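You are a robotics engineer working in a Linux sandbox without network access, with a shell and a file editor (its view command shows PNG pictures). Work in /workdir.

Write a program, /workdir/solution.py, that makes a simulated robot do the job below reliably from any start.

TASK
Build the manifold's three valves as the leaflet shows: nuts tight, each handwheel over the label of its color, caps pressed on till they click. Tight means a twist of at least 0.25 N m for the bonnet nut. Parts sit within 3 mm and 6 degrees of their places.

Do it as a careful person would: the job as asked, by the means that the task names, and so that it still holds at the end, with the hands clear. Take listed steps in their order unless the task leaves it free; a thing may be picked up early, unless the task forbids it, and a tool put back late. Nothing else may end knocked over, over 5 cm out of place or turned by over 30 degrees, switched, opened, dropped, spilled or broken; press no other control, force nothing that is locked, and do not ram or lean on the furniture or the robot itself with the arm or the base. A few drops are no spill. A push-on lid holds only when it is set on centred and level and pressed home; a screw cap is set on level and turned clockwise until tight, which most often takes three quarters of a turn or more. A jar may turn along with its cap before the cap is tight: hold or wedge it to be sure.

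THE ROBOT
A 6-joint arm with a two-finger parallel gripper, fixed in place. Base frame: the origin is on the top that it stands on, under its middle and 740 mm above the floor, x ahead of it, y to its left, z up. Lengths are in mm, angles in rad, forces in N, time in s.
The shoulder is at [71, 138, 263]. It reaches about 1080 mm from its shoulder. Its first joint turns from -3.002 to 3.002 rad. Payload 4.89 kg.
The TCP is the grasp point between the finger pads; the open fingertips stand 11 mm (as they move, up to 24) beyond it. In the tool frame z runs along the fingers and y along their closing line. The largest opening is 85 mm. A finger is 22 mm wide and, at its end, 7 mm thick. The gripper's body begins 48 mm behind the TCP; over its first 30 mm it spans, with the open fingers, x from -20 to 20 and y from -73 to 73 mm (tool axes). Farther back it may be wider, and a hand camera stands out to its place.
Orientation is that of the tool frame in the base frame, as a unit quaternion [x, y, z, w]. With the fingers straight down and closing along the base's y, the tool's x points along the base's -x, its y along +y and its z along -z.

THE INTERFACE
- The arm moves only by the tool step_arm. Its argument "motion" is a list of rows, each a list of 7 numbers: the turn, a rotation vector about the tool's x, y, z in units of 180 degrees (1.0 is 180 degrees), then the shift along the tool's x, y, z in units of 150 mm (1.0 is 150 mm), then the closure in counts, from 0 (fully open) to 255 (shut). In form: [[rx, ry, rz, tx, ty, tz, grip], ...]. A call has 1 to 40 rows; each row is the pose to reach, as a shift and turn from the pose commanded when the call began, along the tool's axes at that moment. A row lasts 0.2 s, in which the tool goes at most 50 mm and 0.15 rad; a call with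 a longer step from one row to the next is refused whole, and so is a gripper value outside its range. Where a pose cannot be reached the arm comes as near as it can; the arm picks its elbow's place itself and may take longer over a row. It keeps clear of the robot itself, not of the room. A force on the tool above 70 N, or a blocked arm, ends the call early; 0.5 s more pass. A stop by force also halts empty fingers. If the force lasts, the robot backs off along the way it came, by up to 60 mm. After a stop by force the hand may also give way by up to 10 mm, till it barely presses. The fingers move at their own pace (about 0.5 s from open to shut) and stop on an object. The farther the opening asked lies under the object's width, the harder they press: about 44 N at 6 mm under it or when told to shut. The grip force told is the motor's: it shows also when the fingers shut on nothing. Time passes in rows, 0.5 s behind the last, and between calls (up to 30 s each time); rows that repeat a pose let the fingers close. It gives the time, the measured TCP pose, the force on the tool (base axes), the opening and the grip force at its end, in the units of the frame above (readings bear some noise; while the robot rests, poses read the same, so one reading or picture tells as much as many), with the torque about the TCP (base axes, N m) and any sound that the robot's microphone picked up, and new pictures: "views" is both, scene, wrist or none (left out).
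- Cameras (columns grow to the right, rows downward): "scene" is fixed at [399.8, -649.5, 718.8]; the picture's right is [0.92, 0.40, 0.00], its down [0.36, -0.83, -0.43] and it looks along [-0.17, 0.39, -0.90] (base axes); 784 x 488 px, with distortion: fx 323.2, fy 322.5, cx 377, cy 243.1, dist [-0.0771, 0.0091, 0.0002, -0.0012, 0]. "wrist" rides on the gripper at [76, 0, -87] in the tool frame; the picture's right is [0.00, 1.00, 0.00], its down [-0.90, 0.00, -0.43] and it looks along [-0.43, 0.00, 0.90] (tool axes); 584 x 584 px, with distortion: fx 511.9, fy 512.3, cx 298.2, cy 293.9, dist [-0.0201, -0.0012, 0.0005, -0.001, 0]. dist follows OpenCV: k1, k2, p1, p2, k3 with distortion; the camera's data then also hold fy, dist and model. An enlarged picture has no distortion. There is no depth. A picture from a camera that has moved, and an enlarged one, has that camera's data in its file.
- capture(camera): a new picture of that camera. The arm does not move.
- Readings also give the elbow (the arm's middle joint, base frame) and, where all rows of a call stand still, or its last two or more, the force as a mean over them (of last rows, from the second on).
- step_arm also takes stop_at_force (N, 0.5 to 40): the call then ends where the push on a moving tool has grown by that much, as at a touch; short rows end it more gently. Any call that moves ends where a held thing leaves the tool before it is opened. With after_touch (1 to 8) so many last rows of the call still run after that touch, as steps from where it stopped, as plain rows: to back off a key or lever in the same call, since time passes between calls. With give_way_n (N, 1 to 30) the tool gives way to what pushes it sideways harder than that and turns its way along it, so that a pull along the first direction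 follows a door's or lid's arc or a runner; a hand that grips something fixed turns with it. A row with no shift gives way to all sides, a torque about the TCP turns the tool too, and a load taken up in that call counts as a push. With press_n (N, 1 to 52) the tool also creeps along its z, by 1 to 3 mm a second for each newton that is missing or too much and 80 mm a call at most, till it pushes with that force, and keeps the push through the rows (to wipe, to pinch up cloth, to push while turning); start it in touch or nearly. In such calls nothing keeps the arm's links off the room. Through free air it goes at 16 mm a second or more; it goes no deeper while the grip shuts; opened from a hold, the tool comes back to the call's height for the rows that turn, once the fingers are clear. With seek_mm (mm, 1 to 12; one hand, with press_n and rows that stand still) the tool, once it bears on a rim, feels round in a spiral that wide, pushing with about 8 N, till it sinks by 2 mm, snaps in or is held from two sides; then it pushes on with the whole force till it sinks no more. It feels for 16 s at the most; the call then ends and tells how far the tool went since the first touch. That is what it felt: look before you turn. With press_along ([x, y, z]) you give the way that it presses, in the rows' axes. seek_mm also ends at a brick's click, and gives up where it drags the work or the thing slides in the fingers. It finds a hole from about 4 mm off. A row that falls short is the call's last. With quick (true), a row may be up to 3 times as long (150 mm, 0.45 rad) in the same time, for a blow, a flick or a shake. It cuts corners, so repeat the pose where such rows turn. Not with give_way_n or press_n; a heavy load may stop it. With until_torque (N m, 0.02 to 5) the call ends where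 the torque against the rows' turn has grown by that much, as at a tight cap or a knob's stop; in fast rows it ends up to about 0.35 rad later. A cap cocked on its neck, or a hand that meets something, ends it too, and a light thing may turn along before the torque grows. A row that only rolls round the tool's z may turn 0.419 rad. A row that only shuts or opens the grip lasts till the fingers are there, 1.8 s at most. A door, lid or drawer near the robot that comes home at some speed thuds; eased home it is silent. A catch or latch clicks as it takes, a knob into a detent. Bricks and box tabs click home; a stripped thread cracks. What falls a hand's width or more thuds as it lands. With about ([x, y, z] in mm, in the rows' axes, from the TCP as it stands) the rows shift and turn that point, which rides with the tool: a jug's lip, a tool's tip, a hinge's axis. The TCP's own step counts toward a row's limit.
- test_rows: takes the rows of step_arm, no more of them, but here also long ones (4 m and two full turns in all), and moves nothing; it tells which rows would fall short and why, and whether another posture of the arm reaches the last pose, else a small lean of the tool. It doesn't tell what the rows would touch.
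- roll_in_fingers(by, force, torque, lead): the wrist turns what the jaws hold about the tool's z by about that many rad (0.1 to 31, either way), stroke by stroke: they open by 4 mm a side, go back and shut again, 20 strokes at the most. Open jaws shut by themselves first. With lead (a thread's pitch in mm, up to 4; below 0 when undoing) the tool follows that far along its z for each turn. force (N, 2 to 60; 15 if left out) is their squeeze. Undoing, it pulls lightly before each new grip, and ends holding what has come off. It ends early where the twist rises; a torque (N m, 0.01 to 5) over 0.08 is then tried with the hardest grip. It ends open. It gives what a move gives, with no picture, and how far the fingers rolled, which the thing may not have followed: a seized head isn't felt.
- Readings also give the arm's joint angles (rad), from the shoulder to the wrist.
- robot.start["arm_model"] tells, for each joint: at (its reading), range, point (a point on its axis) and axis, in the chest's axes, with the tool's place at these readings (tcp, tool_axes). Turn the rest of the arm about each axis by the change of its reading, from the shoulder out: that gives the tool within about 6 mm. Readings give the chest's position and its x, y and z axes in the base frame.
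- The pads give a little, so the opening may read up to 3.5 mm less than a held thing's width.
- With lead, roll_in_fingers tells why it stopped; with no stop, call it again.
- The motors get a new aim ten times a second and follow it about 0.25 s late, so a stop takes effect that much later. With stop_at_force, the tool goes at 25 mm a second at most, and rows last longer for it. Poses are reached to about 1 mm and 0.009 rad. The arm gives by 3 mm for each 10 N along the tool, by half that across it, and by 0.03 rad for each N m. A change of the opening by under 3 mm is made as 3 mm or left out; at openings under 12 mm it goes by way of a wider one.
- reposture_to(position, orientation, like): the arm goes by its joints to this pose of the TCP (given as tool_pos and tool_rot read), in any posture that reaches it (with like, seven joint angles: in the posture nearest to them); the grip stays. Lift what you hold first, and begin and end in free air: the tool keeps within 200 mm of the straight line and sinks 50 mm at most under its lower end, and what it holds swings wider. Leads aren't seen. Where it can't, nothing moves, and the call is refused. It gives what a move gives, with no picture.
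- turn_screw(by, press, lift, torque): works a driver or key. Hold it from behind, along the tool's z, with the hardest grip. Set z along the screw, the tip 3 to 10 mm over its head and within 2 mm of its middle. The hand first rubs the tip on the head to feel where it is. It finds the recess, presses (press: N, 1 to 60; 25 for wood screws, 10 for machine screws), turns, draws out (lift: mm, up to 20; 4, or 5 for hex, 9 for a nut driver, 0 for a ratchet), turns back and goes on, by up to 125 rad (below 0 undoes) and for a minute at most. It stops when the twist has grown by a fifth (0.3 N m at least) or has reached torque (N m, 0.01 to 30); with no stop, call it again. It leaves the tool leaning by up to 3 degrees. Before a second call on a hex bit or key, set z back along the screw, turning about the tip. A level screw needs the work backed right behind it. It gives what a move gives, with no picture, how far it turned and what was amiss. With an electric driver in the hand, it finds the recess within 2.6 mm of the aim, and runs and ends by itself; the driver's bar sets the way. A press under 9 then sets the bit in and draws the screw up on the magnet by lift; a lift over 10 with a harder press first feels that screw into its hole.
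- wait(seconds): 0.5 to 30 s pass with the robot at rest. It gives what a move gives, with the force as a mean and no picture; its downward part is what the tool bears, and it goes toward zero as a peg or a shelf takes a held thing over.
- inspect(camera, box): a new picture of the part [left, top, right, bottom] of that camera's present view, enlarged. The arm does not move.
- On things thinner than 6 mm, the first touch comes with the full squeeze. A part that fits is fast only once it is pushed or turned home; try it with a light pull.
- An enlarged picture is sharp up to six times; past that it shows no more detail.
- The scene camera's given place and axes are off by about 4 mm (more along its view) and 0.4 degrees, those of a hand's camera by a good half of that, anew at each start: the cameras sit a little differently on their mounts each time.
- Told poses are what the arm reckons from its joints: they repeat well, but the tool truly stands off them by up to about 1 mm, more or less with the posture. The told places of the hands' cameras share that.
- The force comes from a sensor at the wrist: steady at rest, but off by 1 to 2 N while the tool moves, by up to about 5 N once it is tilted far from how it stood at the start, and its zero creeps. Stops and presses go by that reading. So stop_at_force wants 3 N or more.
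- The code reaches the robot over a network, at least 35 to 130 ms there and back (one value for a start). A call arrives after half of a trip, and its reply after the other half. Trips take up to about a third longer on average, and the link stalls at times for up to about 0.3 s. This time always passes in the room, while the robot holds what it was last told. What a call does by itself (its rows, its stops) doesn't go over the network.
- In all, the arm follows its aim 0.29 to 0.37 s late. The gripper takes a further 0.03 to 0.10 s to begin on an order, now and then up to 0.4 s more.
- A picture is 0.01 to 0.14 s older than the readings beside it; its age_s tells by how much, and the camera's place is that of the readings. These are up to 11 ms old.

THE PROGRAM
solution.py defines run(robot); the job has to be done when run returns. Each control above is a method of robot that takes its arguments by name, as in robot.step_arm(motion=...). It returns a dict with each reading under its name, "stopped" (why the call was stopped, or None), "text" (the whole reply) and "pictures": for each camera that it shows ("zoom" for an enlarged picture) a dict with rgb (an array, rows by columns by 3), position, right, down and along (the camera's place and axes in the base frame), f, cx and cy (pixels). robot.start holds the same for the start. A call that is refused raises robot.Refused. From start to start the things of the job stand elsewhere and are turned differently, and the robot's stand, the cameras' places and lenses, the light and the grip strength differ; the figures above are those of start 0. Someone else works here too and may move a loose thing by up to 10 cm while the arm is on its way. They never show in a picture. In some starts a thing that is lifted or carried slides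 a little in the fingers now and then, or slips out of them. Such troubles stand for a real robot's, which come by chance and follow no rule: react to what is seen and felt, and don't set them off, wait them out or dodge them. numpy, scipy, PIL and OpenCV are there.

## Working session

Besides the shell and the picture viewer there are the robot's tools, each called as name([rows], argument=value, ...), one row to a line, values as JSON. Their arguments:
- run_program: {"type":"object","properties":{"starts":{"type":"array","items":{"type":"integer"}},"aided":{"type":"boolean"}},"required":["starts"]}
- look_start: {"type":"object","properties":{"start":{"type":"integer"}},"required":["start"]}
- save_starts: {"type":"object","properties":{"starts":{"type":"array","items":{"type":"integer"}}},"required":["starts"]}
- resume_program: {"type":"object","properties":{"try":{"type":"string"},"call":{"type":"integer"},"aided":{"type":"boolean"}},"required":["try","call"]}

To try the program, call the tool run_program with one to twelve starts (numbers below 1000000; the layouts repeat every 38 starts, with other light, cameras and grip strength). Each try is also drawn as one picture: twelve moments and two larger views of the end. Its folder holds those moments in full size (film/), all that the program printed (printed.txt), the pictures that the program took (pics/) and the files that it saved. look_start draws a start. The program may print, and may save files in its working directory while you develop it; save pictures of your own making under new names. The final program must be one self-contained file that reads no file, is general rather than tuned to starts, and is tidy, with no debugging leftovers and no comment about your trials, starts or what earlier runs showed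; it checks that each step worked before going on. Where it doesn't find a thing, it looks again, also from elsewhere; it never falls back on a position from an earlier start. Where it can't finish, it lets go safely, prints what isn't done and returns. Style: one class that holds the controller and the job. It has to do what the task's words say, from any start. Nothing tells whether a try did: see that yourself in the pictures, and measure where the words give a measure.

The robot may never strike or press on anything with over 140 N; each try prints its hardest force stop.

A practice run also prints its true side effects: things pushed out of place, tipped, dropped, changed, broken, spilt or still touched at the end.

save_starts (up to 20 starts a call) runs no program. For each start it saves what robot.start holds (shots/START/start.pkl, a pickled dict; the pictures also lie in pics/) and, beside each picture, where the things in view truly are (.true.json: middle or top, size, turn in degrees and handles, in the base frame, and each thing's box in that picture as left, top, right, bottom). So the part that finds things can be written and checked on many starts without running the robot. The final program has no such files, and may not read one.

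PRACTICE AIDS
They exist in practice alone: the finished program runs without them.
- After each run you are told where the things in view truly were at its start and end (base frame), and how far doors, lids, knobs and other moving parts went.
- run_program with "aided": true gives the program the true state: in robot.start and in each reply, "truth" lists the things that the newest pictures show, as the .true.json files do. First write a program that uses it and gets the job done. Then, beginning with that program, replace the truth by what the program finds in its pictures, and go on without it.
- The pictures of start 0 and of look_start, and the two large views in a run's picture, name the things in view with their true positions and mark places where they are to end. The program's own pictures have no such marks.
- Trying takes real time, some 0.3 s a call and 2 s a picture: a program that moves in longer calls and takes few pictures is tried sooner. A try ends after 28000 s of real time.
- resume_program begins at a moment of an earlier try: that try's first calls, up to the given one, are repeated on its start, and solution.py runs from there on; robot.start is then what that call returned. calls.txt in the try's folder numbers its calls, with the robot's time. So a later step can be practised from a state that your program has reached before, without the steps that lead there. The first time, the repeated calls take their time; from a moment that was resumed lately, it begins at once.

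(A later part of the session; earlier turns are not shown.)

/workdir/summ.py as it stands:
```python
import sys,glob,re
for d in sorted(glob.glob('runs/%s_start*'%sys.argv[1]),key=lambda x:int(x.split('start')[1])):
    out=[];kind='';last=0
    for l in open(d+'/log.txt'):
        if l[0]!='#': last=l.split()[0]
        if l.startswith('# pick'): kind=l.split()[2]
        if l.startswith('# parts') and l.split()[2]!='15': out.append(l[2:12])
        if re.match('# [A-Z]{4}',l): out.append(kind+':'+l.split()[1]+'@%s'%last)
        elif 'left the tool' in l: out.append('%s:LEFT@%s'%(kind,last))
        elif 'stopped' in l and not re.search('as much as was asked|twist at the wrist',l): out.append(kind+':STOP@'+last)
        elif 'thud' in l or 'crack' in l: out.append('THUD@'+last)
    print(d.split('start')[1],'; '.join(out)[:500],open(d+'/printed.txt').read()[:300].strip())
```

```bash
cd /workdir && cat src/f_job.py src/dev.py src/r_un.py
```

```text
    # ------------------------------------------------------------------ picking

    def backed(self, poses, ways):
        """The poses after the ways back from them; the turns are about the middle of the pads."""
        along, up, yaw, lean = ways.reshape(-1, 4).T
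        poses = np.broadcast_to(poses, ways.shape[:-1] + (4, 4)).reshape(-1, 4, 4)
        axes = self.turn("z", yaw) @ poses[:, :3, :3] @ self.turn("y", lean)
        pads = poses[:, :3, 3] + (12 - along[:, None]) * poses[:, :3, 2] + up[:, None] * UP
        return self.make_pose(pads - 12 * axes[..., 2], axes).reshape(ways.shape[:-1] + (4, 4))

    def best_stations(self, poses, awkward, opening, ignore, ways, twisting=False):
        """Yields (posture, pose, station): the easiest of the poses, each with a free station a short way back from it.

        With twisting, short ways back on which the hand also turns are tried as well.
        """
        flipped = np.repeat([False, True], len(poses))
        poses = np.concatenate([poses, poses])
        postures = self.posture(poses, flipped)
        gaps = self.clearance(postures, opening, ignore)
        moved = np.abs(postures[:, 5] - self.posture(self.pose)[5])
        span = np.hypot(postures[:, 1], postures[:, 2])
        cost = (np.tile(awkward, 2) + 30 * flipped + 25 * (flipped != self.flipped) + 3 * moved + 3 * np.abs(postures[:, 5])
                + np.clip(25 + span - self.longest, 0, None) + 0.6 * np.clip(200 - span, 0, None))
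        best = [index for index in np.argsort(cost + self.tightness(gaps))[:300] if gaps[index] > 1]
        if not best:
            return
        ways = np.repeat(np.array(ways, float)[:, None], 300 if twisting else len(best), 1)
        best = np.resize(best, ways.shape[1])
        poses, postures, flipped, cost, gaps = (values[best] for values in (poses, postures, flipped, cost, gaps))
        if twisting:
            twists = self.random.uniform([-30, 28, -0.2, -0.2], [35, 40, 0.2, 0.2], (40, len(best), 4))
            twists[..., 1] += twists[..., 0] * poses[:, 2, 2]
            ways = np.concatenate([ways, twists])
        stages = self.posture(np.array([self.backed(poses, share * ways) for share in (0.3, 0.6, 1)]), flipped)
        stands, stations = stages[-1], self.backed(poses, ways)
        smooth = np.abs(stands[..., 5] - postures[:, 5]) < 1
        room = np.minimum(self.clearance(stages, opening, ignore).min(0), gaps) * smooth
        cost = cost + self.tightness(room) + 8 * np.minimum(np.arange(len(ways)), 6)[:, None]
        for _ in range(8):
            way, index = np.unravel_index(np.argmin(np.where(room > 1, cost, np.inf)), cost.shape)
            if room[way, index] <= 1:
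                return
            yield stands[way, index], poses[index], stations[way, index]
            room[np.linalg.norm((stands - stands[way, index]) * METRIC, axis=-1) < 60] = 0

    @staticmethod
    def tightness(gaps):
        return 0.8 * np.clip(16 - gaps, 0, None) ** 2

    @staticmethod
    def rest_costs(kind, swing):
        """For a part swung that far in the fingers, how good each of LEANS is for setting it down.

        Upright is best. An overturned part gets there by way of its side.
        """
        tilt = np.abs(np.angle(np.exp(1j * (np.asarray(swing)[..., None] - LEANS))))
        cost = np.select([tilt <= SHAPES[kind].tips, np.abs(tilt - 1.53) < 0.06, tilt > np.pi - 0.2],
                         [80 * tilt, 150.0, 400.0], np.inf)
        return cost + 30 * np.abs(LEANS) + 200 * np.clip(np.abs(LEANS - 0.15) - 0.85, 0, None), tilt

    def grasps(self, part, tight):
        """Poses whose pads lie well on the part's sides, clear of what it rests on, and how awkward each is.

        For a tight corner there are more of them, also with only the pads' ends or edges on the part.
        """
        shape = SHAPES[part.kind]
        spin, swing = np.radians(list(product(range(0, 360, 5), range(-180, 180, 3 if tight else 6)))).T
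        axes = part.pose[:3, :3] @ self.tool_axes(spin, swing)
        usable = (axes[:, 2, 2] < -np.cos(1.17)) & (np.abs(axes[:, 2, 1]) < 0.45)
        axes, swing = axes[usable], swing[usable]
        across, deep = np.array(list(product(np.arange(-10, 10.1, 1), np.arange(0, 16.1, 0.5)))).T
        sin, cos = np.sin(swing)[:, None], np.cos(swing)[:, None]
        middle, half = np.mean(shape.band), np.ptp(shape.band) / 2
        covered = sum((np.abs(across + along * sin) < 10.5) & (deep + along * cos > 0)
                      for along in np.linspace(-half, half, 15)) * half / 7.5

        def lowest_tip(up):
            return -across * up[:, :1] + deep * up[:, 2:] - 11 * np.abs(up[:, :1]) - shape.width / 2 * np.abs(up[:, 1:2])

        grip = self.apply(part.pose, [0, 0, middle])
        over_floor = grip[2] - part.pose[2, 3] + self.depth(part.kind, part.pose[2, 2]) + lowest_tip(axes[:, 2])
        over_hold = middle + lowest_tip(np.c_[sin, 0 * sin, -cos]) - shape.hold
        sticks_out = np.clip(-over_hold, 0, None) * (5.0 if shape.band[0] else 0.7 * (cos > -0.3))
        merit = np.where(over_floor >= 2.4, covered - sticks_out - 0.15 * np.abs(across) - 0.02 * deep, -99)
        biases = [0, -1.5 * deep + across, -1.5 * deep - across] if tight else [0]
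        best = np.concatenate([(merit + bias * (merit > 3) - 99 * (merit < 3)).argmax(1) for bias in biases])
        row = np.arange(len(best)) % len(axes)
        axes, swing, merit = axes[row], swing[row], merit[row, best]
        on_pad = np.c_[across[best], 0 * best, self.tip_reach(shape.width) - deep[best]]
        poses = self.make_pose(grip - (axes @ on_pad[..., None])[..., 0], axes)
        lean = np.arccos(np.clip(-axes[:, 2, 2], -1, 1))
        eyes = poses[:, :3, 3] + axes @ (self.camera[:3, 3] - [0, 0, 75])
        hidden = np.clip(0.6 * shape.radius - self.sight_gap(eyes, self.middle(part), [part]), 0, 12)
        awkward = (20 * (lean > 0.05) + 55 * lean + 150 * np.abs(axes[:, 2, 1]) + 8 * np.clip(7 - merit, 0, None)
                   + self.rest_costs(part.kind, swing)[0].min(1) + 6 * hidden)
        for tried in self.misses_at(part):
            awkward += 70 * ((axes * tried).sum((1, 2)) > 2.5)
        good = (merit > 1) & np.isfinite(awkward)
        return poses[good], awkward[good]

    def hover_over(self, part):
        """Goes to where the part can be seen and gripped; returns the grasp and the station back from it, or None."""
        for tight in (False, True):
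            self.opening = SHAPES[part.kind].width + (9 if tight else 15)
            for posture, grasp, station in self.best_stations(*self.grasps(part, tight), self.opening, [part],
                                                              WAYS_BACK, twisting=tight):
                self.note("station", tight, posture, np.degrees(np.arccos(min(1, -grasp[2, 2]))), (station - grasp)[:3, 3])
                if self.travel(posture, then=[grasp], views="wrist"):
                    return grasp, station
        return None

    def holding(self):
        return self.held is not None and self.reading["width"] > 3.5

    def swing(self):
        """How far the held part's axis is turned away from the fingers, about their closing line."""
        return np.arctan2(self.held.in_hand[0, 2], -self.held.in_hand[2, 2])

    def misses_at(self, part):
        return [axes for point, axes in self.misses if np.linalg.norm(point - self.middle(part)) < 12]

    def pick(self, part):
        """Takes the part up if it lies as planned for; else its record is brought up to date for another go."""
        plan, planned, middle = self.hover_over(part), part.pose, self.middle(part)
        if plan is None:
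            self.note("NOWAY", part.kind, planned[:3, 3])
            self.misses += [(middle, np.zeros((3, 3)))] * 2
            self.look_for(part)
            return
        if not self.pinpoint(part):
            self.note("MOVED", part.kind, planned[:3, 3])
            self.misses.append((middle, plan[0][:3, :3]))
            self.look_for(part)
            return
        grasp, station = part.pose @ np.linalg.inv(planned) @ np.array(plan)
        way = self.between(grasp, station, (0, 0.3, 0.6, 0.85))
        if (np.linalg.norm((grasp - plan[0])[:3, 3]) > 8 or planned[:3, 2] @ part.pose[:3, 2] < 0.98
                or self.clearance(self.posture(np.array(way)), self.opening, [part]).min() < -1):
            self.note("REPLAN", part.kind, planned[:3, 3], part.pose[:3, 3], part.pose[2, 2])
            self.misses.append((middle, np.zeros((3, 3))))
            return
        self.line(way[-1], rest=1)
        if self.line(grasp, step=5, stop_at_force=6):
            opening = self.opening
            self.jaws(0, rest=1)
            if abs(self.reading["width"] - SHAPES[part.kind].width) < 6:
                self.held = part
                part.in_hand = np.linalg.inv(self.pose) @ part.pose
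                part.in_hand[1, 3] -= self.apply(part.in_hand, [0, 0, np.mean(SHAPES[part.kind].band)])[1]
            else:
                self.note("MISGRIP", self.reading["width"])
                self.jaws(opening)
        else:
            self.note("BLOCKED")
        if self.held is None:
            self.misses.append((middle, grasp[:3, :3]))
        self.withdraw(station)

    def let_go(self):
        part = self.held
        self.jaws(SHAPES[part.kind].width + 15)
        part.pose, self.held = self.pose @ part.in_hand, None

    def set_down(self):
        """Sets the held part on a free spot of the bench, as nearly upright as its hold allows."""
        part, shape = self.held, SHAPES[self.held.kind]
        costs = self.rest_costs(part.kind, self.swing())[0]
        leans = np.flatnonzero(costs < costs.min() + 60)
        spots = self.free_spots()
        spot, lean, yaw = np.array(list(product(range(len(spots)), leans, range(0, 360, 15)))).T
        axes = self.tool_axes(np.radians(yaw), LEANS[lean])
        placed = self.make_pose([0, 0, 0], axes) @ part.in_hand
        tips = self.tip_reach(shape.width) * axes[:, 2, 2] - 11 * np.abs(axes[:, 2, 0])
        lowest = np.minimum(placed[:, 2, 3] - self.depth(part.kind, placed[:, 2, 2]), tips - 1)
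        poses = self.make_pose(spots[spot] - np.c_[placed[:, :2, 3], lowest], axes)
        for posture, pose, station in self.best_stations(poses, costs[lean] + 3 * spot, shape.width + 15, [part], [(0, 60, 0, 0)]):
            arrived = self.travel(posture, then=[pose])
            if not self.holding():
                return
            if arrived:
                swing = self.swing()
                self.measure_hold()
                if abs(self.swing() - swing) < max(0.07, shape.tips / 3):
                    self.line(self.shifted(pose, 16 * UP), step=15)
                    self.line(self.shifted(pose, -8 * UP), step=3, stop_at_force=4)
                    self.let_go()
                    self.withdraw(station)
                    self.look_for(part)
                return

    def free_spots(self):
        """Points of the bench in front of the manifold with nothing near, the handiest first."""
        spots = self.on_manifold(*np.array(list(product(np.arange(-240, 241, 30), np.arange(-220, -119, 25)))).T)
        room = np.min([self.distance(spots + 8 * UP, block) for block in self.obstacles()], 0)
        reach = np.linalg.norm((spots - self.base)[:, :2], axis=1)
        cost = np.clip(90 - room, 0, None) + 0.3 * np.clip(np.abs(reach - 590) - 70, 0, None)
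        return spots[np.argsort(cost)[:8]]

    # ------------------------------------------------------------------ fitting

    def held_foot(self):
        return (self.pose @ self.held.in_hand)[:3, 3]

    def fit_to_mount(self):
        """Whether the part sits in the fingers so that it can go onto a valve as it is."""
        shape, swing = SHAPES[self.held.kind], self.swing()
        tips = np.array([[x, 0, self.tip_reach(shape.width)] for x in (-11, 11)])
        heights = self.apply(np.linalg.inv(self.held.in_hand), tips)[:, 2]
        return abs(swing) < 0.45 and shape.hold - 4 < heights.min() and heights.mean() < shape.band[1] - 2

    def carrying(self, valve, height, spin):
        """The tool's pose that has the held part upright on the valve's axis, its foot at that height."""
        return self.make_pose([*valve.neck[:2], height], self.turn("z", spin)) @ np.linalg.inv(self.held.in_hand)

    def spin(self):
        x_axis = (self.pose @ self.held.in_hand)[:3, 0]
        return np.arctan2(x_axis[1], x_axis[0])

    def carry_to(self, valve):
        """Brings the held part over the valve; says whether it is there."""
        shape = SHAPES[self.held.kind]
        poses = self.carrying(valve, shape.seat, np.radians(np.arange(0, 360, 10)))
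        retreats = [(0, shape.entry + 24 - shape.seat, 0, 0)]
        for posture, pose, _ in self.best_stations(poses, np.zeros(len(poses)), shape.width + 15, [valve, self.held],
                                                   retreats):
            arrived = self.travel(posture, then=[pose])
            if arrived or not self.holding():
                return self.holding()
        return False

    def press(self, force, **options):
        """Pushes straight down with that force, then eases off: a loaded contact must not be left with a jerk."""
        self.send([self.pose] * 6, press_n=force, press_along=(-self.pose[2, :3]).tolist(), **options)
        load = self.reading["force"][2] - 2
        if load > 1:
            self.nudge(GIVE * load * UP, step=1.5)

    def set_on(self, valve, seek):
        """Lowers the held part onto the valve; says whether it is far enough on to be let go."""
        shape, spin = SHAPES[self.held.kind], self.spin()
        self.line(self.carrying(valve, shape.entry + 14, spin), step=10, rest=1)
        self.line(self.carrying(valve, shape.entry + 6, spin), rest=1)
        for push in (None, {}, {"seek_mm": 3})[:3 if seek else 2]:
            if not self.holding():
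                return False
            if push is None:
                self.line(self.carrying(valve, shape.seat + 1, spin), step=3, stop_at_force=5)
            else:
                self.press(shape.push, **push)
                self.line(self.shifted(self.pose, (shape.seat - self.held_foot()[2]) * UP), step=3, stop_at_force=5)
            self.note("lowered", self.held_foot() - valve.neck * [1, 1, 0])
            if self.held_foot()[2] < shape.on and self.holding():
                return True
        self.withdraw(self.shifted(self.pose, (shape.entry + 24 - self.held_foot()[2]) * UP))
        return False

    def over_valve(self, valve, height):
        """The upright pose on the valve's axis that is nearest to the present one."""
        across = self.pose[:3, 1]
        return self.make_pose([*valve.neck[:2], height], self.tool_axes(np.arctan2(across[0], -across[1])))

    def feel_top(self, valve, kind, force=0):
        """Touches the part's top with the fingertips, and presses if asked; returns how far it stands over its seat."""
        shape = SHAPES[kind]
        home = shape.seat + shape.height + self.tip_reach(shape.span)
        clear = max(home + 24, 176)
        self.withdraw(self.shifted(self.pose, (clear - self.pose[2, 3]) * UP))
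        self.opening = shape.span
        self.line(self.over_valve(valve, clear), rest=3)
        self.line(self.over_valve(valve, clear - 4), rest=1)
        self.line(self.over_valve(valve, home - 5), step=4, stop_at_force=5)
        if force and self.pose[2, 3] > home + (-3 if kind == "cap" else 1):
            self.press(force)
        height = self.pose[2, 3] - home
        self.note("height", kind, height)
        self.withdraw(self.over_valve(valve, clear))
        return height

    def screw_down(self, valve, foot):
        """Turns the nut until the twist asked for is reached; says whether it was."""
        self.opening = SHAPES["nut"].width + 15
        self.line(self.over_valve(valve, max(self.pose[2, 3], 110)), step=15, rest=3)
        self.line(self.over_valve(valve, foot + 3 + self.tip_reach(SHAPES["nut"].width)), step=5, stop_at_force=6)
        for _ in range(4):
            self.reading = self.robot.roll_in_fingers(by=28, force=20, torque=NUT_TORQUE, lead=1.6)
            self.opening = self.reading["width"]
            if "torque asked" in self.reading["text"]:
                return True
        return False

    def fasten(self, valve, kind):
        """Makes the part on the valve fast and checks it by touch; returns whether it is home, None if it is gone."""
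        tight = kind != "nut"
        for force in (25, 38, 50, 50):
            height = self.feel_top(valve, kind, force * (kind != "nut"))
            if height < -2.4:
                return None
            if tight and height < 1.8 and (kind != "cap" or "snap" in self.heard or "click" in self.heard):
                return True
            if kind == "nut":
                tight = self.screw_down(valve, SHAPES["nut"].seat + height)
        return False

    def fit(self, valve, seek):
        """Puts the held part on the valve; says whether it was let go there."""
        part = self.held
        if not self.carry_to(valve):
            return False
        self.measure_hold()
        if not self.fit_to_mount():
            return False
        self.heard = ""
        if not self.set_on(valve, seek):
            return False
        self.let_go()
        self.forget(part)
        return True

    def choose(self, kind, valve):
        """The handiest part for this step. Looks the bench over again, also from elsewhere, if none is known."""
        def fitting():
            return [part for part in self.parts
                    if part.kind == kind and part.colour in (None, valve.colour) and len(self.misses_at(part)) < 8]

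        self.survey(LOOKS + MORE_LOOKS, fitting)
        return min(fitting(), default=None,
                   key=lambda part: np.linalg.norm(part.pose[:3, 3] - valve.neck) + 400 * len(self.misses_at(part)))

    def build(self, kind, valve):
        """One step of the leaflet on one valve; says whether it is done."""
        tries = 0
        for _ in range(30):
            if self.held is not None and not self.holding():
                self.note("DROPPED", self.pose[:3, 3])
                self.look_after_drop()
            elif self.held is None:
                part = self.choose(kind, valve)
                if part is None:
                    return bool(self.fasten(valve, kind))
                self.note("pick", kind, part.pose[:3, 3], part.pose[2, 2])
                self.pick(part)
            elif not self.fit_to_mount() or tries % 3 == 2:
                self.note("SETDOWN", tries, self.swing())
                tries += tries % 3 == 2
                self.set_down()
            elif self.fit(valve, seek=tries > 0):
                home = self.fasten(valve, kind)
                if home is not None:
                    return home
                self.note("GONE")
            else:
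                self.note("RETRY")
                tries += 1
        return False

    def prepare(self):
        self.find_manifold()
        shots = self.look_round()
        self.map_room(shots)
        self.measure_necks()
        self.map_room(shots)
        self.survey(LOOKS)
        self.note("parts", len(self.parts), *[part.kind for part in self.parts])

    def assemble(self):
        for step, (kind, shape) in enumerate(SHAPES.items()):
            for valve in self.valves:
                if len(valve.done) == step:
                    if self.build(kind, valve):
                        valve.done.append(kind)
                    valve.outline.append((shape.radius, shape.seat + shape.height))
                    self.empty_hand()

    def empty_hand(self):
        for _ in range(3):
            if self.holding():
                self.set_down()
        if self.holding():
            raise RuntimeError("no place was found to set the held part down")
        self.held = None

    def run(self):
        try:
            self.prepare()
            self.assemble()
            self.look_at(self.frame[:3, 3], 450.0)
        except (RuntimeError, self.robot.Refused) as trouble:
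            print("Stopped:", trouble)
        for valve in self.valves:
            if len(valve.done) < len(SHAPES):
                print(f"Not done on the {valve.colour} valve:", ", ".join(list(SHAPES)[len(valve.done):]))

import time as _time, pickle as _pickle
class Guard:
    def __init__(s,robot,calls=1500,secs=3000,log=True):
        s._r=robot; s._n=calls; s._t=_time.time()+secs; s._i=0; s._log=open('log.txt','w'); s.truth=None
        s._log.write('# '+repr({k:robot.start[k] for k in ('tool_pos','tool_rot','width','joint angles','chest position','arm_model')})+'\n')
    def __getattr__(s,k):
        v=getattr(s._r,k)
        if k in('start','Refused'): return v
        def f(**kw):
            s._n-=1; s._i+=1
            if s._n<0 or _time.time()>s._t: raise SystemExit('budget')
            r=v(**kw)
            skip=('time_s','tool_pos','tool_rot','force','moment','width','finger_force','joint angles','elbow','chest position','chest axes',"joints allow a turn about the tool's z of",'mean force')
            a={x:(len(y) if x=='motion' else y) for x,y in kw.items()}
            s._log.write('%d %s %s %s %s\n'%(s._i,k,a,' '.join(str(r[x]) for x in ('time_s','tool_pos','force','moment','width','finger_force') if x in r),'|'.join(l for l in r['text'].split('\n') if l.split(':')[0] not in skip)[:300])); s._log.flush()
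            if r.get('truth') is not None and r.get('pictures'):
                s.truth=r['truth']
                with open('truth.pkl','ab') as o: _pickle.dump((s._i,r['truth']),o)
            return r
        return f
    def note(s,*a):
        s._log.write('# '+' '.join(str(np.round(x,2).tolist()) if isinstance(x,(np.ndarray,float)) else str(x) for x in a)+'\n'); s._log.flush()

class Dev(ValveBuilder):
    def note(s,*a): s.robot.note(*a)
    def keep(s,tag,shot,part,pose,prior):
        with open('keep.pkl','ab') as o: _pickle.dump(dict(i=s.robot._i,tag=tag,kind=part.kind,colour=part.colour,pose=pose,prior=prior,cam=shot.pose,tool=shot.tool,lens=shot.lens,opening=shot.opening,wood=s.wood['wrist']),o)
def run(robot):
    Dev(Guard(robot,1300,9000)).run()
```

run_program(starts=[17,18,21,11,14,16,20,22,23,24,25,6])

```text
start 17: the program ran to its end; ended at 1219 s after 479 calls; force stops 0; side effects: none; picture: runs/032_start17/film.png
truly, at the start (base frame, mm): valve cartridge middle [119.0, -652.0, 32.0], turned 80.0 degrees; chrome cover middle [-193.0, -497.0, 11.0], turned 10.0 degrees; blue handwheel middle [229.0, -347.0, 8.0], turned -119.0 degrees; valve cartridge middle [366.0, -471.0, 32.0], turned -113.0 degrees; chrome cover middle [-229.0, -409.0, 11.0], turned -27.0 degrees; red handwheel middle [-98.0, -404.0, 8.0], turned 141.0 degrees; valve cartridge middle [420.0, -503.0, 32.0], turned 4.0 degrees; chrome cover middle [85.0, -251.0, 11.0], turned -104.0 degrees; green handwheel middle [-23.0, -281.0, 8.0], turned 22.0 degrees; bonnet nut middle [295.0, -456.0, 8.0], turned 150.0 degrees; stem cap middle [159.0, -706.0, 8.0], turned 10.0 degrees; bonnet nut middle [434.0, -816.0, 8.0], turned -125.0 degrees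; stem cap middle [87.0, -547.0, 8.0], turned -100.0 degrees; bonnet nut middle [381.0, -701.0, 8.0], turned -179.0 degrees; stem cap middle [71.0, -604.0, 8.0], turned 126.0 degrees
truly, at the end (base frame, mm): chrome cover middle [-193.0, -497.0, 11.0], turned 10.0 degrees; blue handwheel middle [227.0, -580.0, 114.0], turned -111.0 degrees; valve cartridge middle [159.0, -513.0, 98.0], turned -143.0 degrees; chrome cover middle [159.0, -513.0, 85.0], turned -2.0 degrees; red handwheel middle [160.0, -513.0, 114.0], turned 100.0 degrees; valve cartridge middle [92.0, -446.0, 98.0], turned -35.0 degrees; chrome cover middle [227.0, -580.0, 85.0], turned -104.0 degrees; green handwheel middle [-23.0, -281.0, 8.0], turned 22.0 degrees; stem cap middle [227.0, -580.0, 130.0], turned 41.0 degrees; stem cap middle [87.0, -547.0, 8.0], turned -100.0 degrees; bonnet nut middle [92.0, -445.0, 84.0], turned 130.0 degrees; stem cap middle [160.0, -513.0, 131.0], turned 136.0 degrees; leaflet middle [-31.0, -703.0, 133.0], turned 135.0 degrees; cartridge holder middle [283.0, -693.0, 9.0], turned 135.0 degrees
Not done on the green valve: cover, wheel, cap

start 18: the program ran to its end; ended at 1213 s after 491 calls; force stops 0; side effects: none; picture: runs/032_start18/film.png
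truly, at the start (base frame, mm): valve cartridge middle [133.0, -822.0, 32.0], turned -116.0 degrees; chrome cover middle [200.0, -294.0, 11.0], turned -175.0 degrees; blue handwheel middle [71.0, -260.0, 8.0], turned 67.0 degrees; valve cartridge middle [236.0, -782.0, 32.0], turned -171.0 degrees; chrome cover middle [-109.0, -470.0, 11.0], turned 133.0 degrees; red handwheel middle [-278.0, -429.0, 8.0], turned -154.0 degrees; valve cartridge middle [184.0, -858.0, 32.0], turned -82.0 degrees; chrome cover middle [-55.0, -531.0, 11.0], turned -123.0 degrees; green handwheel middle [-89.0, -331.0, 8.0], turned 94.0 degrees; bonnet nut middle [33.0, -631.0, 8.0], turned -72.0 degrees; stem cap middle [317.0, -471.0, 8.0], turned 72.0 degrees; bonnet nut middle [207.0, -473.0, 8.0], turned 40.0 degrees; stem cap middle [121.0, -701.0, 8.0], turned 15.0 degrees; bonnet nut middle [360.0, -534.0, 8.0], turned -69.0 degrees; stem cap middle [140.0, -324.0, 8.0], turned 160.0 degrees
truly, at the end (base frame, mm): chrome cover middle [89.0, -513.0, 85.0], turned 155.0 degrees; blue handwheel middle [156.0, -580.0, 114.0], turned 61.0 degrees; chrome cover middle [22.0, -446.0, 85.0], turned 130.0 degrees; red handwheel middle [89.0, -513.0, 114.0], turned 100.0 degrees; valve cartridge middle [21.0, -446.0, 98.0], turned -112.0 degrees; chrome cover middle [156.0, -580.0, 85.0], turned 146.0 degrees; green handwheel middle [21.0, -446.0, 114.0], turned -30.0 degrees; stem cap middle [21.0, -446.0, 130.0], turned 32.0 degrees; stem cap middle [156.0, -580.0, 130.0], turned 14.0 degrees; stem cap middle [89.0, -513.0, 130.0], turned 139.0 degrees; leaflet middle [-101.0, -703.0, 133.0], turned 135.0 degrees; cartridge holder middle [212.0, -693.0, 9.0], turned 135.0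 degrees

start 21: the program ran to its end; ended at 1290 s after 510 calls; force stops 0; side effects: none; picture: runs/032_start21/film.png
truly, at the start (base frame, mm): valve cartridge middle [196.0, -357.0, 32.0], turned 60.0 degrees; chrome cover middle [13.0, -256.0, 11.0], turned -74.0 degrees; blue handwheel middle [-308.0, -466.0, 8.0], turned 97.0 degrees; valve cartridge middle [325.0, -440.0, 32.0], turned -49.0 degrees; chrome cover middle [-39.0, -332.0, 11.0], turned -64.0 degrees; red handwheel middle [-217.0, -397.0, 8.0], turned 138.0 degrees; valve cartridge middle [173.0, -682.0, 32.0], turned -23.0 degrees; chrome cover middle [-103.0, -397.0, 11.0], turned -47.0 degrees; green handwheel middle [-134.0, -301.0, 8.0], turned 143.0 degrees; bonnet nut middle [405.0, -706.0, 8.0], turned 150.0 degrees; stem cap middle [222.0, -397.0, 8.0], turned -27.0 degrees; bonnet nut middle [2.0, -594.0, 8.0], turned -50.0 degrees; stem cap middle [364.0, -657.0, 8.0], turned -46.0 degrees; bonnet nut middle [310.0, -828.0, 8.0], turned -13.0 degrees; stem cap middle [-29.0, -549.0, 8.0], turned 64.0 degrees; cartridge holder middle [212.0, -693.0, 9.0], turned 135.0 degrees
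truly, at the end (base frame, mm): chrome cover middle [21.0, -446.0, 85.0], turned -103.0 degrees; blue handwheel middle [156.0, -580.0, 114.0], turned -15.0 degrees; valve cartridge middle [21.0, -446.0, 98.0], turned -89.0 degrees; chrome cover middle [155.0, -580.0, 85.0], turned 139.0 degrees; red handwheel middle [89.0, -513.0, 114.0], turned 69.0 degrees; green handwheel middle [21.0, -446.0, 114.0], turned 70.0 degrees; stem cap middle [89.0, -513.0, 130.0], turned -46.0 degrees; stem cap middle [21.0, -446.0, 130.0], turned -87.0 degrees; stem cap middle [156.0, -580.0, 130.0], turned 64.0 degrees; leaflet middle [-99.0, -700.0, 133.0], turned 135.0 degrees; cartridge holder middle [213.0, -694.0, 9.0], turned 136.0 degrees

start 11: the program ran to its end; ended at 1152 s after 476 calls; force stops 0; side effects: none; picture: runs/032_start11/film.png
truly, at the start (base frame, mm): valve cartridge middle [119.0, -694.0, 32.0], turned 33.0 degrees; chrome cover middle [141.0, -317.0, 11.0], turned 163.0 degrees; blue handwheel middle [-133.0, -392.0, 8.0], turned 129.0 degrees; valve cartridge middle [353.0, -566.0, 32.0], turned 66.0 degrees; chrome cover middle [186.0, -391.0, 11.0], turned -120.0 degrees; red handwheel middle [-297.0, -500.0, 8.0], turned 164.0 degrees; valve cartridge middle [260.0, -497.0, 32.0], turned -31.0 degrees; chrome cover middle [-76.0, -449.0, 11.0], turned -32.0 degrees; green handwheel middle [-22.0, -574.0, 8.0], turned 104.0 degrees; bonnet nut middle [398.0, -750.0, 8.0], turned 160.0 degrees; stem cap middle [170.0, -735.0, 8.0], turned -168.0 degrees; bonnet nut middle [257.0, -825.0, 8.0], turned 129.0 degrees; stem cap middle [49.0, -602.0, 8.0], turned 69.0 degrees; bonnet nut middle [230.0, -908.0, 8.0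], turned -122.0 degrees; stem cap middle [59.0, -650.0, 8.0], turned 81.0 degrees
truly, at the end (base frame, mm): blue handwheel middle [191.0, -616.0, 114.0], turned 110.0 degrees; valve cartridge middle [57.0, -481.0, 98.0], turned 36.0 degrees; chrome cover middle [191.0, -616.0, 85.0], turned -119.0 degrees; red handwheel middle [124.0, -548.0, 114.0], turned 90.0 degrees; chrome cover middle [56.0, -482.0, 85.0], turned -36.0 degrees; green handwheel middle [56.0, -482.0, 114.0], turned 90.0 degrees; stem cap middle [191.0, -616.0, 130.0], turned -168.0 degrees; stem cap middle [124.0, -548.0, 130.0], turned 69.0 degrees; stem cap middle [57.0, -481.0, 130.0], turned 61.0 degrees; leaflet middle [-66.0, -738.0, 133.0], turned 135.0 degrees; cartridge holder middle [247.0, -728.0, 9.0], turned 135.0 degrees

start 14: the program ran to its end; ended at 781 s after 356 calls; force stops 0; side effects: none; picture: runs/032_start14/film.png
truly, at the start (base frame, mm): valve cartridge middle [565.0, -439.0, 32.0], turned 176.0 degrees; chrome cover middle [407.0, -422.0, 11.0], turned -164.0 degrees; blue handwheel middle [166.0, -298.0, 8.0], turned 169.0 degrees; valve cartridge middle [848.0, -380.0, 32.0], turned 27.0 degrees; chrome cover middle [344.0, -128.0, 11.0], turned -97.0 degrees; red handwheel middle [144.0, -540.0, 8.0], turned 75.0 degrees; valve cartridge middle [603.0, -62.0, 32.0], turned 15.0 degrees; chrome cover middle [197.0, -447.0, 11.0], turned -102.0 degrees; green handwheel middle [255.0, -365.0, 8.0], turned 12.0 degrees; bonnet nut middle [758.0, -479.0, 8.0], turned 109.0 degrees; stem cap middle [487.0, -421.0, 8.0], turned -76.0 degrees; bonnet nut middle [884.0, -293.0, 8.0], turned -139.0 degrees; stem cap middle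 [243.0, -286.0, 8.0], turned -32.0 degrees; bonnet nut middle [665.0, -126.0, 8.0], turned -76.0 degrees; stem cap middle [324.0, -401.0, 8.0], turned 47.0 degrees; leaflet middle [475.0, -569.0, 133.0], turned 180.0 degrees
truly, at the end (base frame, mm): valve cartridge middle [572.0, -301.0, 102.0], turned 173.0 degrees; chrome cover middle [475.0, -300.0, 85.0], turned -153.0 degrees; blue handwheel middle [166.0, -298.0, 8.0], turned 169.0 degrees; valve cartridge middle [380.0, -300.0, 98.0], turned -3.0 degrees; chrome cover middle [380.0, -300.0, 85.0], turned -75.0 degrees; red handwheel middle [475.0, -300.0, 114.0], turned 118.0 degrees; chrome cover middle [197.0, -447.0, 11.0], turned -102.0 degrees; green handwheel middle [380.0, -300.0, 114.0], turned 35.0 degrees; stem cap middle [475.0, -300.0, 130.0], turned -76.0 degrees; bonnet nut middle [884.0, -293.0, 8.0], turned -139.0 degrees; stem cap middle [243.0, -286.0, 8.0], turned -32.0 degrees; stem cap middle [380.0, -301.0, 131.0], turned 57.0 degrees; leaflet middle [475.0, -569.0, 133.0], turned 180.0 degrees; cartridge holder middle [690.0, -340.0, 9.0], turned 180.0 degrees
Not done on the blue valve: cartridge, nut, cover, wheel, cap

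start 16: the program ran to its end; ended at 982 s after 424 calls; force stops 0; side effects: none; picture: runs/032_start16/film.png
truly, at the start (base frame, mm): valve cartridge middle [801.0, -394.0, 32.0], turned 161.0 degrees; chrome cover middle [335.0, -134.0, 11.0], turned 104.0 degrees; blue handwheel middle [175.0, -334.0, 8.0], turned -32.0 degrees; valve cartridge middle [751.0, -499.0, 32.0], turned -93.0 degrees; chrome cover middle [337.0, -421.0, 11.0], turned -28.0 degrees; red handwheel middle [217.0, -481.0, 8.0], turned 164.0 degrees; valve cartridge middle [560.0, -48.0, 32.0], turned 107.0 degrees; chrome cover middle [450.0, -427.0, 11.0], turned 88.0 degrees; green handwheel middle [264.0, -304.0, 8.0], turned 69.0 degrees; bonnet nut middle [625.0, -129.0, 8.0], turned -149.0 degrees; stem cap middle [194.0, -253.0, 8.0], turned 48.0 degrees; bonnet nut middle [825.0, -309.0, 8.0], turned -46.0 degrees; stem cap middle [276.0, -229.0, 8.0], turned -8.0 degrees; bonnet nut middle [526.0, -419.0, 8.0], turned -27.0 degrees; stem cap middle [446.0, -113.0, 8.0], turned 145.0 degrees; leaflet middle [475.0, -569.0, 133.0], turned 180.0 degrees
truly, at the end (base frame, mm): chrome cover middle [380.0, -301.0, 85.0], turned 95.0 degrees; blue handwheel middle [570.0, -300.0, 114.0], turned 20.0 degrees; valve cartridge middle [380.0, -300.0, 98.0], turned -113.0 degrees; chrome cover middle [475.0, -300.0, 85.0], turned -7.0 degrees; red handwheel middle [475.0, -301.0, 114.0], turned -180.0 degrees; chrome cover middle [570.0, -300.0, 85.0], turned 108.0 degrees; green handwheel middle [380.0, -301.0, 114.0], turned 18.0 degrees; stem cap middle [380.0, -300.0, 130.0], turned 78.0 degrees; stem cap middle [475.0, -300.0, 130.0], turned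 12.0 degrees; stem cap middle [570.0, -300.0, 130.0], turned 135.0 degrees; leaflet middle [475.0, -569.0, 133.0], turned 180.0 degrees; cartridge holder middle [690.0, -340.0, 9.0], turned 180.0 degrees

start 20: the program ran to its end; ended at 1140 s after 493 calls; force stops 0; side effects: none; picture: runs/032_start20/film.png
truly, at the start (base frame, mm): valve cartridge middle [292.0, -378.0, 32.0], turned 124.0 degrees; chrome cover middle [53.0, -381.0, 11.0], turned -97.0 degrees; blue handwheel middle [219.0, -305.0, 8.0], turned 125.0 degrees; valve cartridge middle [436.0, -797.0, 32.0], turned 28.0 degrees; chrome cover middle [-75.0, -430.0, 11.0], turned -70.0 degrees; red handwheel middle [-185.0, -584.0, 8.0], turned 16.0 degrees; valve cartridge middle [127.0, -609.0, 32.0], turned -85.0 degrees; chrome cover middle [-42.0, -534.0, 11.0], turned 124.0 degrees; green handwheel middle [107.0, -297.0, 8.0], turned -179.0 degrees; bonnet nut middle [369.0, -407.0, 8.0], turned -99.0 degrees; stem cap middle [30.0, -516.0, 8.0], turned -59.0 degrees; bonnet nut middle [460.0, -616.0, 8.0], turned 134.0 degrees; stem cap middle [387.0, -533.0, 8.0], turned 174.0 degrees; bonnet nut middle [532.0, -732.0, 8.0], turned 162.0 degrees; stem cap middle [134.0, -387.0, 8.0], turned -56.0 degrees; leaflet middle [76.0, -782.0, 133.0], turned 137.0 degrees
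truly, at the end (base frame, mm): chrome cover middle [263.0, -615.0, 85.0], turned -97.0 degrees; blue handwheel middle [262.0, -616.0, 114.0], turned 131.0 degrees; valve cartridge middle [127.0, -481.0, 98.0], turned 7.0 degrees; chrome cover middle [194.0, -548.0, 85.0], turned -49.0 degrees; red handwheel middle [194.0, -548.0, 114.0], turned -30.0 degrees; chrome cover middle [127.0, -481.0, 85.0], turned 150.0 degrees; green handwheel middle [127.0, -481.0, 114.0], turned -140.0 degrees; stem cap middle [194.0, -548.0, 130.0], turned -30.0 degrees; stem cap middle [262.0, -616.0, 130.0], turned 164.0 degrees; stem cap middle [127.0, -481.0, 130.0], turned -46.0 degrees; leaflet middle [76.0, -782.0, 133.0], turned 137.0 degrees; cartridge holder middle [318.0, -728.0, 9.0], turned 135.0 degrees

start 22: the program ran to its end; ended at 1092 s after 463 calls; force stops 0; side effects: none; picture: runs/032_start22/film.png
truly, at the start (base frame, mm): valve cartridge middle [314.0, -415.0, 32.0], turned -135.0 degrees; chrome cover middle [341.0, -520.0, 11.0], turned 18.0 degrees; blue handwheel middle [63.0, -561.0, 8.0], turned -144.0 degrees; valve cartridge middle [430.0, -751.0, 32.0], turned 68.0 degrees; chrome cover middle [218.0, -390.0, 11.0], turned 146.0 degrees; red handwheel middle [-55.0, -402.0, 8.0], turned -74.0 degrees; valve cartridge middle [310.0, -973.0, 32.0], turned -155.0 degrees; chrome cover middle [-12.0, -495.0, 11.0], turned -63.0 degrees; green handwheel middle [183.0, -259.0, 8.0], turned -128.0 degrees; bonnet nut middle [457.0, -509.0, 8.0], turned -136.0 degrees; stem cap middle [107.0, -643.0, 8.0], turned -43.0 degrees; bonnet nut middle [348.0, -790.0, 8.0], turned 50.0 degrees; stem cap middle [157.0,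 -698.0, 8.0], turned 130.0 degrees; bonnet nut middle [418.0, -876.0, 8.0], turned 85.0 degrees; stem cap middle [88.0, -297.0, 8.0], turned -93.0 degrees; leaflet middle [4.0, -738.0, 133.0], turned 135.0 degrees
truly, at the end (base frame, mm): chrome cover middle [261.0, -615.0, 85.0], turned 5.0 degrees; blue handwheel middle [262.0, -615.0, 114.0], turned 110.0 degrees; chrome cover middle [194.0, -548.0, 85.0], turned 146.0 degrees; red handwheel middle [195.0, -548.0, 114.0], turned -90.0 degrees; valve cartridge middle [127.0, -481.0, 98.0], turned 176.0 degrees; chrome cover middle [127.0, -481.0, 85.0], turned -64.0 degrees; green handwheel middle [127.0, -481.0, 114.0], turned -132.0 degrees; stem cap middle [195.0, -548.0, 130.0], turned -33.0 degrees; stem cap middle [262.0, -616.0, 130.0], turned 140.0 degrees; stem cap middle [127.0, -481.0, 130.0], turned -122.0 degrees; leaflet middle [4.0, -738.0, 133.0], turned 135.0 degrees; cartridge holder middle [318.0, -728.0, 9.0], turned 135.0 degrees

start 23: the program ran to its end; ended at 1073 s after 438 calls; force stops 0; side effects: none; picture: runs/032_start23/film.png
truly, at the start (base frame, mm): valve cartridge middle [343.0, -378.0, 32.0], turned 31.0 degrees; chrome cover middle [219.0, -285.0, 11.0], turned 140.0 degrees; blue handwheel middle [312.0, -198.0, 8.0], turned 28.0 degrees; valve cartridge middle [431.0, -146.0, 32.0], turned -102.0 degrees; chrome cover middle [326.0, -103.0, 11.0], turned -114.0 degrees; red handwheel middle [410.0, -393.0, 8.0], turned 87.0 degrees; valve cartridge middle [676.0, -499.0, 32.0], turned 112.0 degrees; chrome cover middle [184.0, -206.0, 11.0], turned 179.0 degrees; green handwheel middle [178.0, -370.0, 8.0], turned 85.0 degrees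; bonnet nut middle [755.0, -329.0, 8.0], turned -50.0 degrees; stem cap middle [493.0, -101.0, 8.0], turned 16.0 degrees; bonnet nut middle [571.0, -135.0, 8.0], turned -48.0 degrees; stem cap middle [381.0, -220.0, 8.0], turned 177.0 degrees; bonnet nut middle [567.0, -394.0, 8.0], turned 152.0 degrees; stem cap middle [245.0, -152.0, 8.0], turned -104.0 degrees
truly, at the end (base frame, mm): chrome cover middle [426.0, -300.0, 85.0], turned 150.0 degrees; blue handwheel middle [521.0, -300.0, 114.0], turned 52.0 degrees; chrome cover middle [521.0, -301.0, 85.0], turned -133.0 degrees; red handwheel middle [425.0, -300.0, 114.0], turned -39.0 degrees; valve cartridge middle [330.0, -300.0, 98.0], turned 82.0 degrees; chrome cover middle [330.0, -300.0, 85.0], turned -180.0 degrees; green handwheel middle [330.0, -300.0, 114.0], turned 110.0 degrees; stem cap middle [425.0, -300.0, 130.0], turned -4.0 degrees; stem cap middle [520.0, -300.0, 130.0], turned -173.0 degrees; stem cap middle [330.0, -300.0, 130.0], turned 86.0 degrees; leaflet middle [407.0, -550.0, 133.0], turned -177.0 degrees; cartridge holder middle [640.0, -340.0, 9.0], turned 180.0 degrees

start 24: the program ran to its end; ended at 1108 s after 469 calls; force stops 0; side effects: none; picture: runs/032_start24/film.png
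truly, at the start (base frame, mm): valve cartridge middle [373.0, -853.0, 32.0], turned 27.0 degrees; chrome cover middle [66.0, -585.0, 11.0], turned -98.0 degrees; blue handwheel middle [130.0, -320.0, 8.0], turned 50.0 degrees; valve cartridge middle [255.0, -431.0, 32.0], turned -131.0 degrees; chrome cover middle [30.0, -404.0, 11.0], turned 148.0 degrees; red handwheel middle [-188.0, -470.0, 8.0], turned 167.0 degrees; valve cartridge middle [151.0, -617.0, 32.0], turned 120.0 degrees; chrome cover middle [58.0, -292.0, 11.0], turned -46.0 degrees; green handwheel middle [-52.0, -372.0, 8.0], turned -130.0 degrees; bonnet nut middle [401.0, -627.0, 8.0], turned 122.0 degrees; stem cap middle [297.0, -523.0, 8.0], turned -136.0 degrees; bonnet nut middle [506.0, -845.0, 8.0], turned 52.0 degrees; stem cap middle [427.0, -447.0, 8.0], turned -6.0 degrees; bonnet nut middle [170.0, -707.0, 8.0], turned 172.0 degrees; stem cap middle [232.0, -693.0, 8.0], turned -149.0 degrees; cartridge holder middle [318.0, -728.0, 9.0], turned 135.0 degrees
truly, at the end (base frame, mm): valve cartridge middle [127.0, -481.0, 98.0], turned 7.0 degrees; chrome cover middle [262.0, -615.0, 85.0], turned -88.0 degrees; blue handwheel middle [262.0, -616.0, 114.0], turned 21.0 degrees; chrome cover middle [194.0, -549.0, 85.0], turned 77.0 degrees; red handwheel middle [195.0, -548.0, 114.0], turned 71.0 degrees; chrome cover middle [127.0, -481.0, 85.0], turned -107.0 degrees; green handwheel middle [127.0, -481.0, 114.0], turned -150.0 degrees; stem cap middle [195.0, -548.0, 130.0], turned -136.0 degrees; stem cap middle [127.0, -481.0, 131.0], turned -36.0 degrees; stem cap middle [262.0, -616.0, 130.0], turned 161.0 degrees; leaflet middle [4.0, -738.0, 133.0], turned 135.0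 degrees; cartridge holder middle [318.0, -728.0, 9.0], turned 135.0 degrees

start 25: the program ran to its end; ended at 1264 s after 539 calls; force stops 0; side effects: none; picture: runs/032_start25/film.png
truly, at the start (base frame, mm): valve cartridge middle [114.0, -681.0, 32.0], turned 70.0 degrees; chrome cover middle [5.0, -436.0, 11.0], turned -17.0 degrees; blue handwheel middle [-106.0, -399.0, 8.0], turned 133.0 degrees; valve cartridge middle [241.0, -561.0, 32.0], turned 20.0 degrees; chrome cover middle [-72.0, -489.0, 11.0], turned 64.0 degrees; red handwheel middle [-272.0, -518.0, 8.0], turned 96.0 degrees; valve cartridge middle [393.0, -757.0, 32.0], turned -4.0 degrees; chrome cover middle [173.0, -389.0, 11.0], turned -82.0 degrees; green handwheel middle [45.0, -352.0, 8.0], turned 146.0 degrees; bonnet nut middle [486.0, -822.0, 8.0], turned 144.0 degrees; stem cap middle [149.0, -719.0, 8.0], turned 24.0 degrees; bonnet nut middle [347.0, -487.0, 8.0], turned 53.0 degrees; stem cap middle [357.0, -663.0, 8.0], turned -72.0 degrees; bonnet nut middle [319.0, -546.0, 8.0], turned 134.0 degrees; stem cap middle [240.0, -453.0, 8.0], turned -92.0 degrees; leaflet middle [-29.0, -752.0, 133.0], turned 138.0 degrees
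truly, at the end (base frame, mm): chrome cover middle [160.0, -584.0, 85.0], turned -16.0 degrees; blue handwheel middle [227.0, -651.0, 114.0], turned 120.0 degrees; chrome cover middle [92.0, -517.0, 85.0], turned 65.0 degrees; red handwheel middle [159.0, -583.0, 114.0], turned 7.0 degrees; valve cartridge middle [92.0, -516.0, 98.0], turned -35.0 degrees; chrome cover middle [226.0, -650.0, 85.0], turned -84.0 degrees; green handwheel middle [92.0, -516.0, 114.0], turned 151.0 degrees; stem cap middle [226.0, -651.0, 130.0], turned 24.0 degrees; stem cap middle [92.0, -516.0, 130.0], turned -33.0 degrees; stem cap middle [159.0, -583.0, 130.0], turned -141.0 degrees; leaflet middle [-29.0, -752.0, 133.0], turned 138.0 degrees; cartridge holder middle [283.0, -764.0, 9.0], turned 135.0 degrees

start 6: the program ran to its end; ended at 1155 s after 475 calls; force stops 0; side effects: none; picture: runs/032_start6/film.png
truly, at the start (base frame, mm): valve cartridge middle [192.0, -925.0, 32.0], turned -36.0 degrees; chrome cover middle [-4.0, -324.0, 11.0], turned 22.0 degrees; blue handwheel middle [12.0, -568.0, 8.0], turned 44.0 degrees; valve cartridge middle [106.0, -648.0, 32.0], turned 100.0 degrees; chrome cover middle [213.0, -292.0, 11.0], turned -163.0 degrees; red handwheel middle [-218.0, -534.0, 8.0], turned 53.0 degrees; valve cartridge middle [348.0, -865.0, 32.0], turned -32.0 degrees; chrome cover middle [-74.0, -425.0, 11.0], turned -174.0 degrees; green handwheel middle [-169.0, -447.0, 8.0], turned 59.0 degrees; bonnet nut middle [306.0, -381.0, 8.0], turned -12.0 degrees; stem cap middle [68.0, -309.0, 8.0], turned 91.0 degrees; bonnet nut middle [417.0, -553.0, 8.0], turned 171.0 degrees; stem cap middle [437.0, -626.0, 8.0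], turned 105.0 degrees; bonnet nut middle [284.0, -542.0, 8.0], turned 58.0 degrees; stem cap middle [187.0, -465.0, 8.0], turned 147.0 degrees
truly, at the end (base frame, mm): chrome cover middle [57.0, -481.0, 85.0], turned 1.0 degrees; blue handwheel middle [191.0, -616.0, 114.0], turned 21.0 degrees; chrome cover middle [192.0, -615.0, 85.0], turned -161.0 degrees; red handwheel middle [124.0, -548.0, 114.0], turned 120.0 degrees; valve cartridge middle [57.0, -481.0, 98.0], turned -52.0 degrees; green handwheel middle [57.0, -481.0, 114.0], turned 21.0 degrees; stem cap middle [124.0, -548.0, 130.0], turned 11.0 degrees; stem cap middle [57.0, -481.0, 130.0], turned 63.0 degrees; stem cap middle [191.0, -616.0, 130.0], turned 148.0 degrees; leaflet middle [-27.0, -749.0, 133.0], turned 133.0 degrees; cartridge holder middle [247.0, -728.0, 9.0], turned 135.0 degrees
```

```bash
cd /workdir && python3 summ.py 032 | cut -c1-700
```

```text
6 cover:SETDOWN@286; wheel:SETDOWN@374 
11 cover:SETDOWN@259; wheel:SETDOWN@315; wheel:SETDOWN@353 
14 cover:LEFT@251; cover:DROPPED@251 Not done on the blue valve: cartridge, nut, cover, wheel, cap
16  
17 nut:BLOCKED@181; nut:MOVED@213; cover:NOWAY@265; cover:SETDOWN@276; cover:NOWAY@308; cover:NOWAY@317; cover:NOWAY@328; wheel:SETDOWN@391; cap:BLOCKED@427 Not done on the green valve: cover, wheel, cap
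18 nut:MISGRIP@182; nut:MOVED@215; cover:SETDOWN@272; wheel:SETDOWN@351; wheel:SETDOWN@391 
20 cover:MOVED@258; cover:SETDOWN@268; cover:SETDOWN@306; wheel:SETDOWN@365; cap:REPLAN@440 
21 cover:SETDOWN@294; wheel:SETDOWN@333; wheel:SETDOWN@372; wheel:SETDOWN@412 
22 cartridge:SETDOWN@137; nut:LEFT@205; nut:DROPPED@206; wheel:SETDOWN@349 
23  
24 wheel:LEFT@301; wheel:RETRY@301; wheel:DROPPED@301; wheel:SETDOWN@332; wheel:SETDOWN@369 
25 cover:SLID@286; wheel:SETDOWN@302; wheel:SETDOWN@340; THUD@448; cap:GONE@453; cap:REPLAN@464; cap:SETDOWN@471; cap:SETDOWN@488; cap:SETDOWN@505 
```

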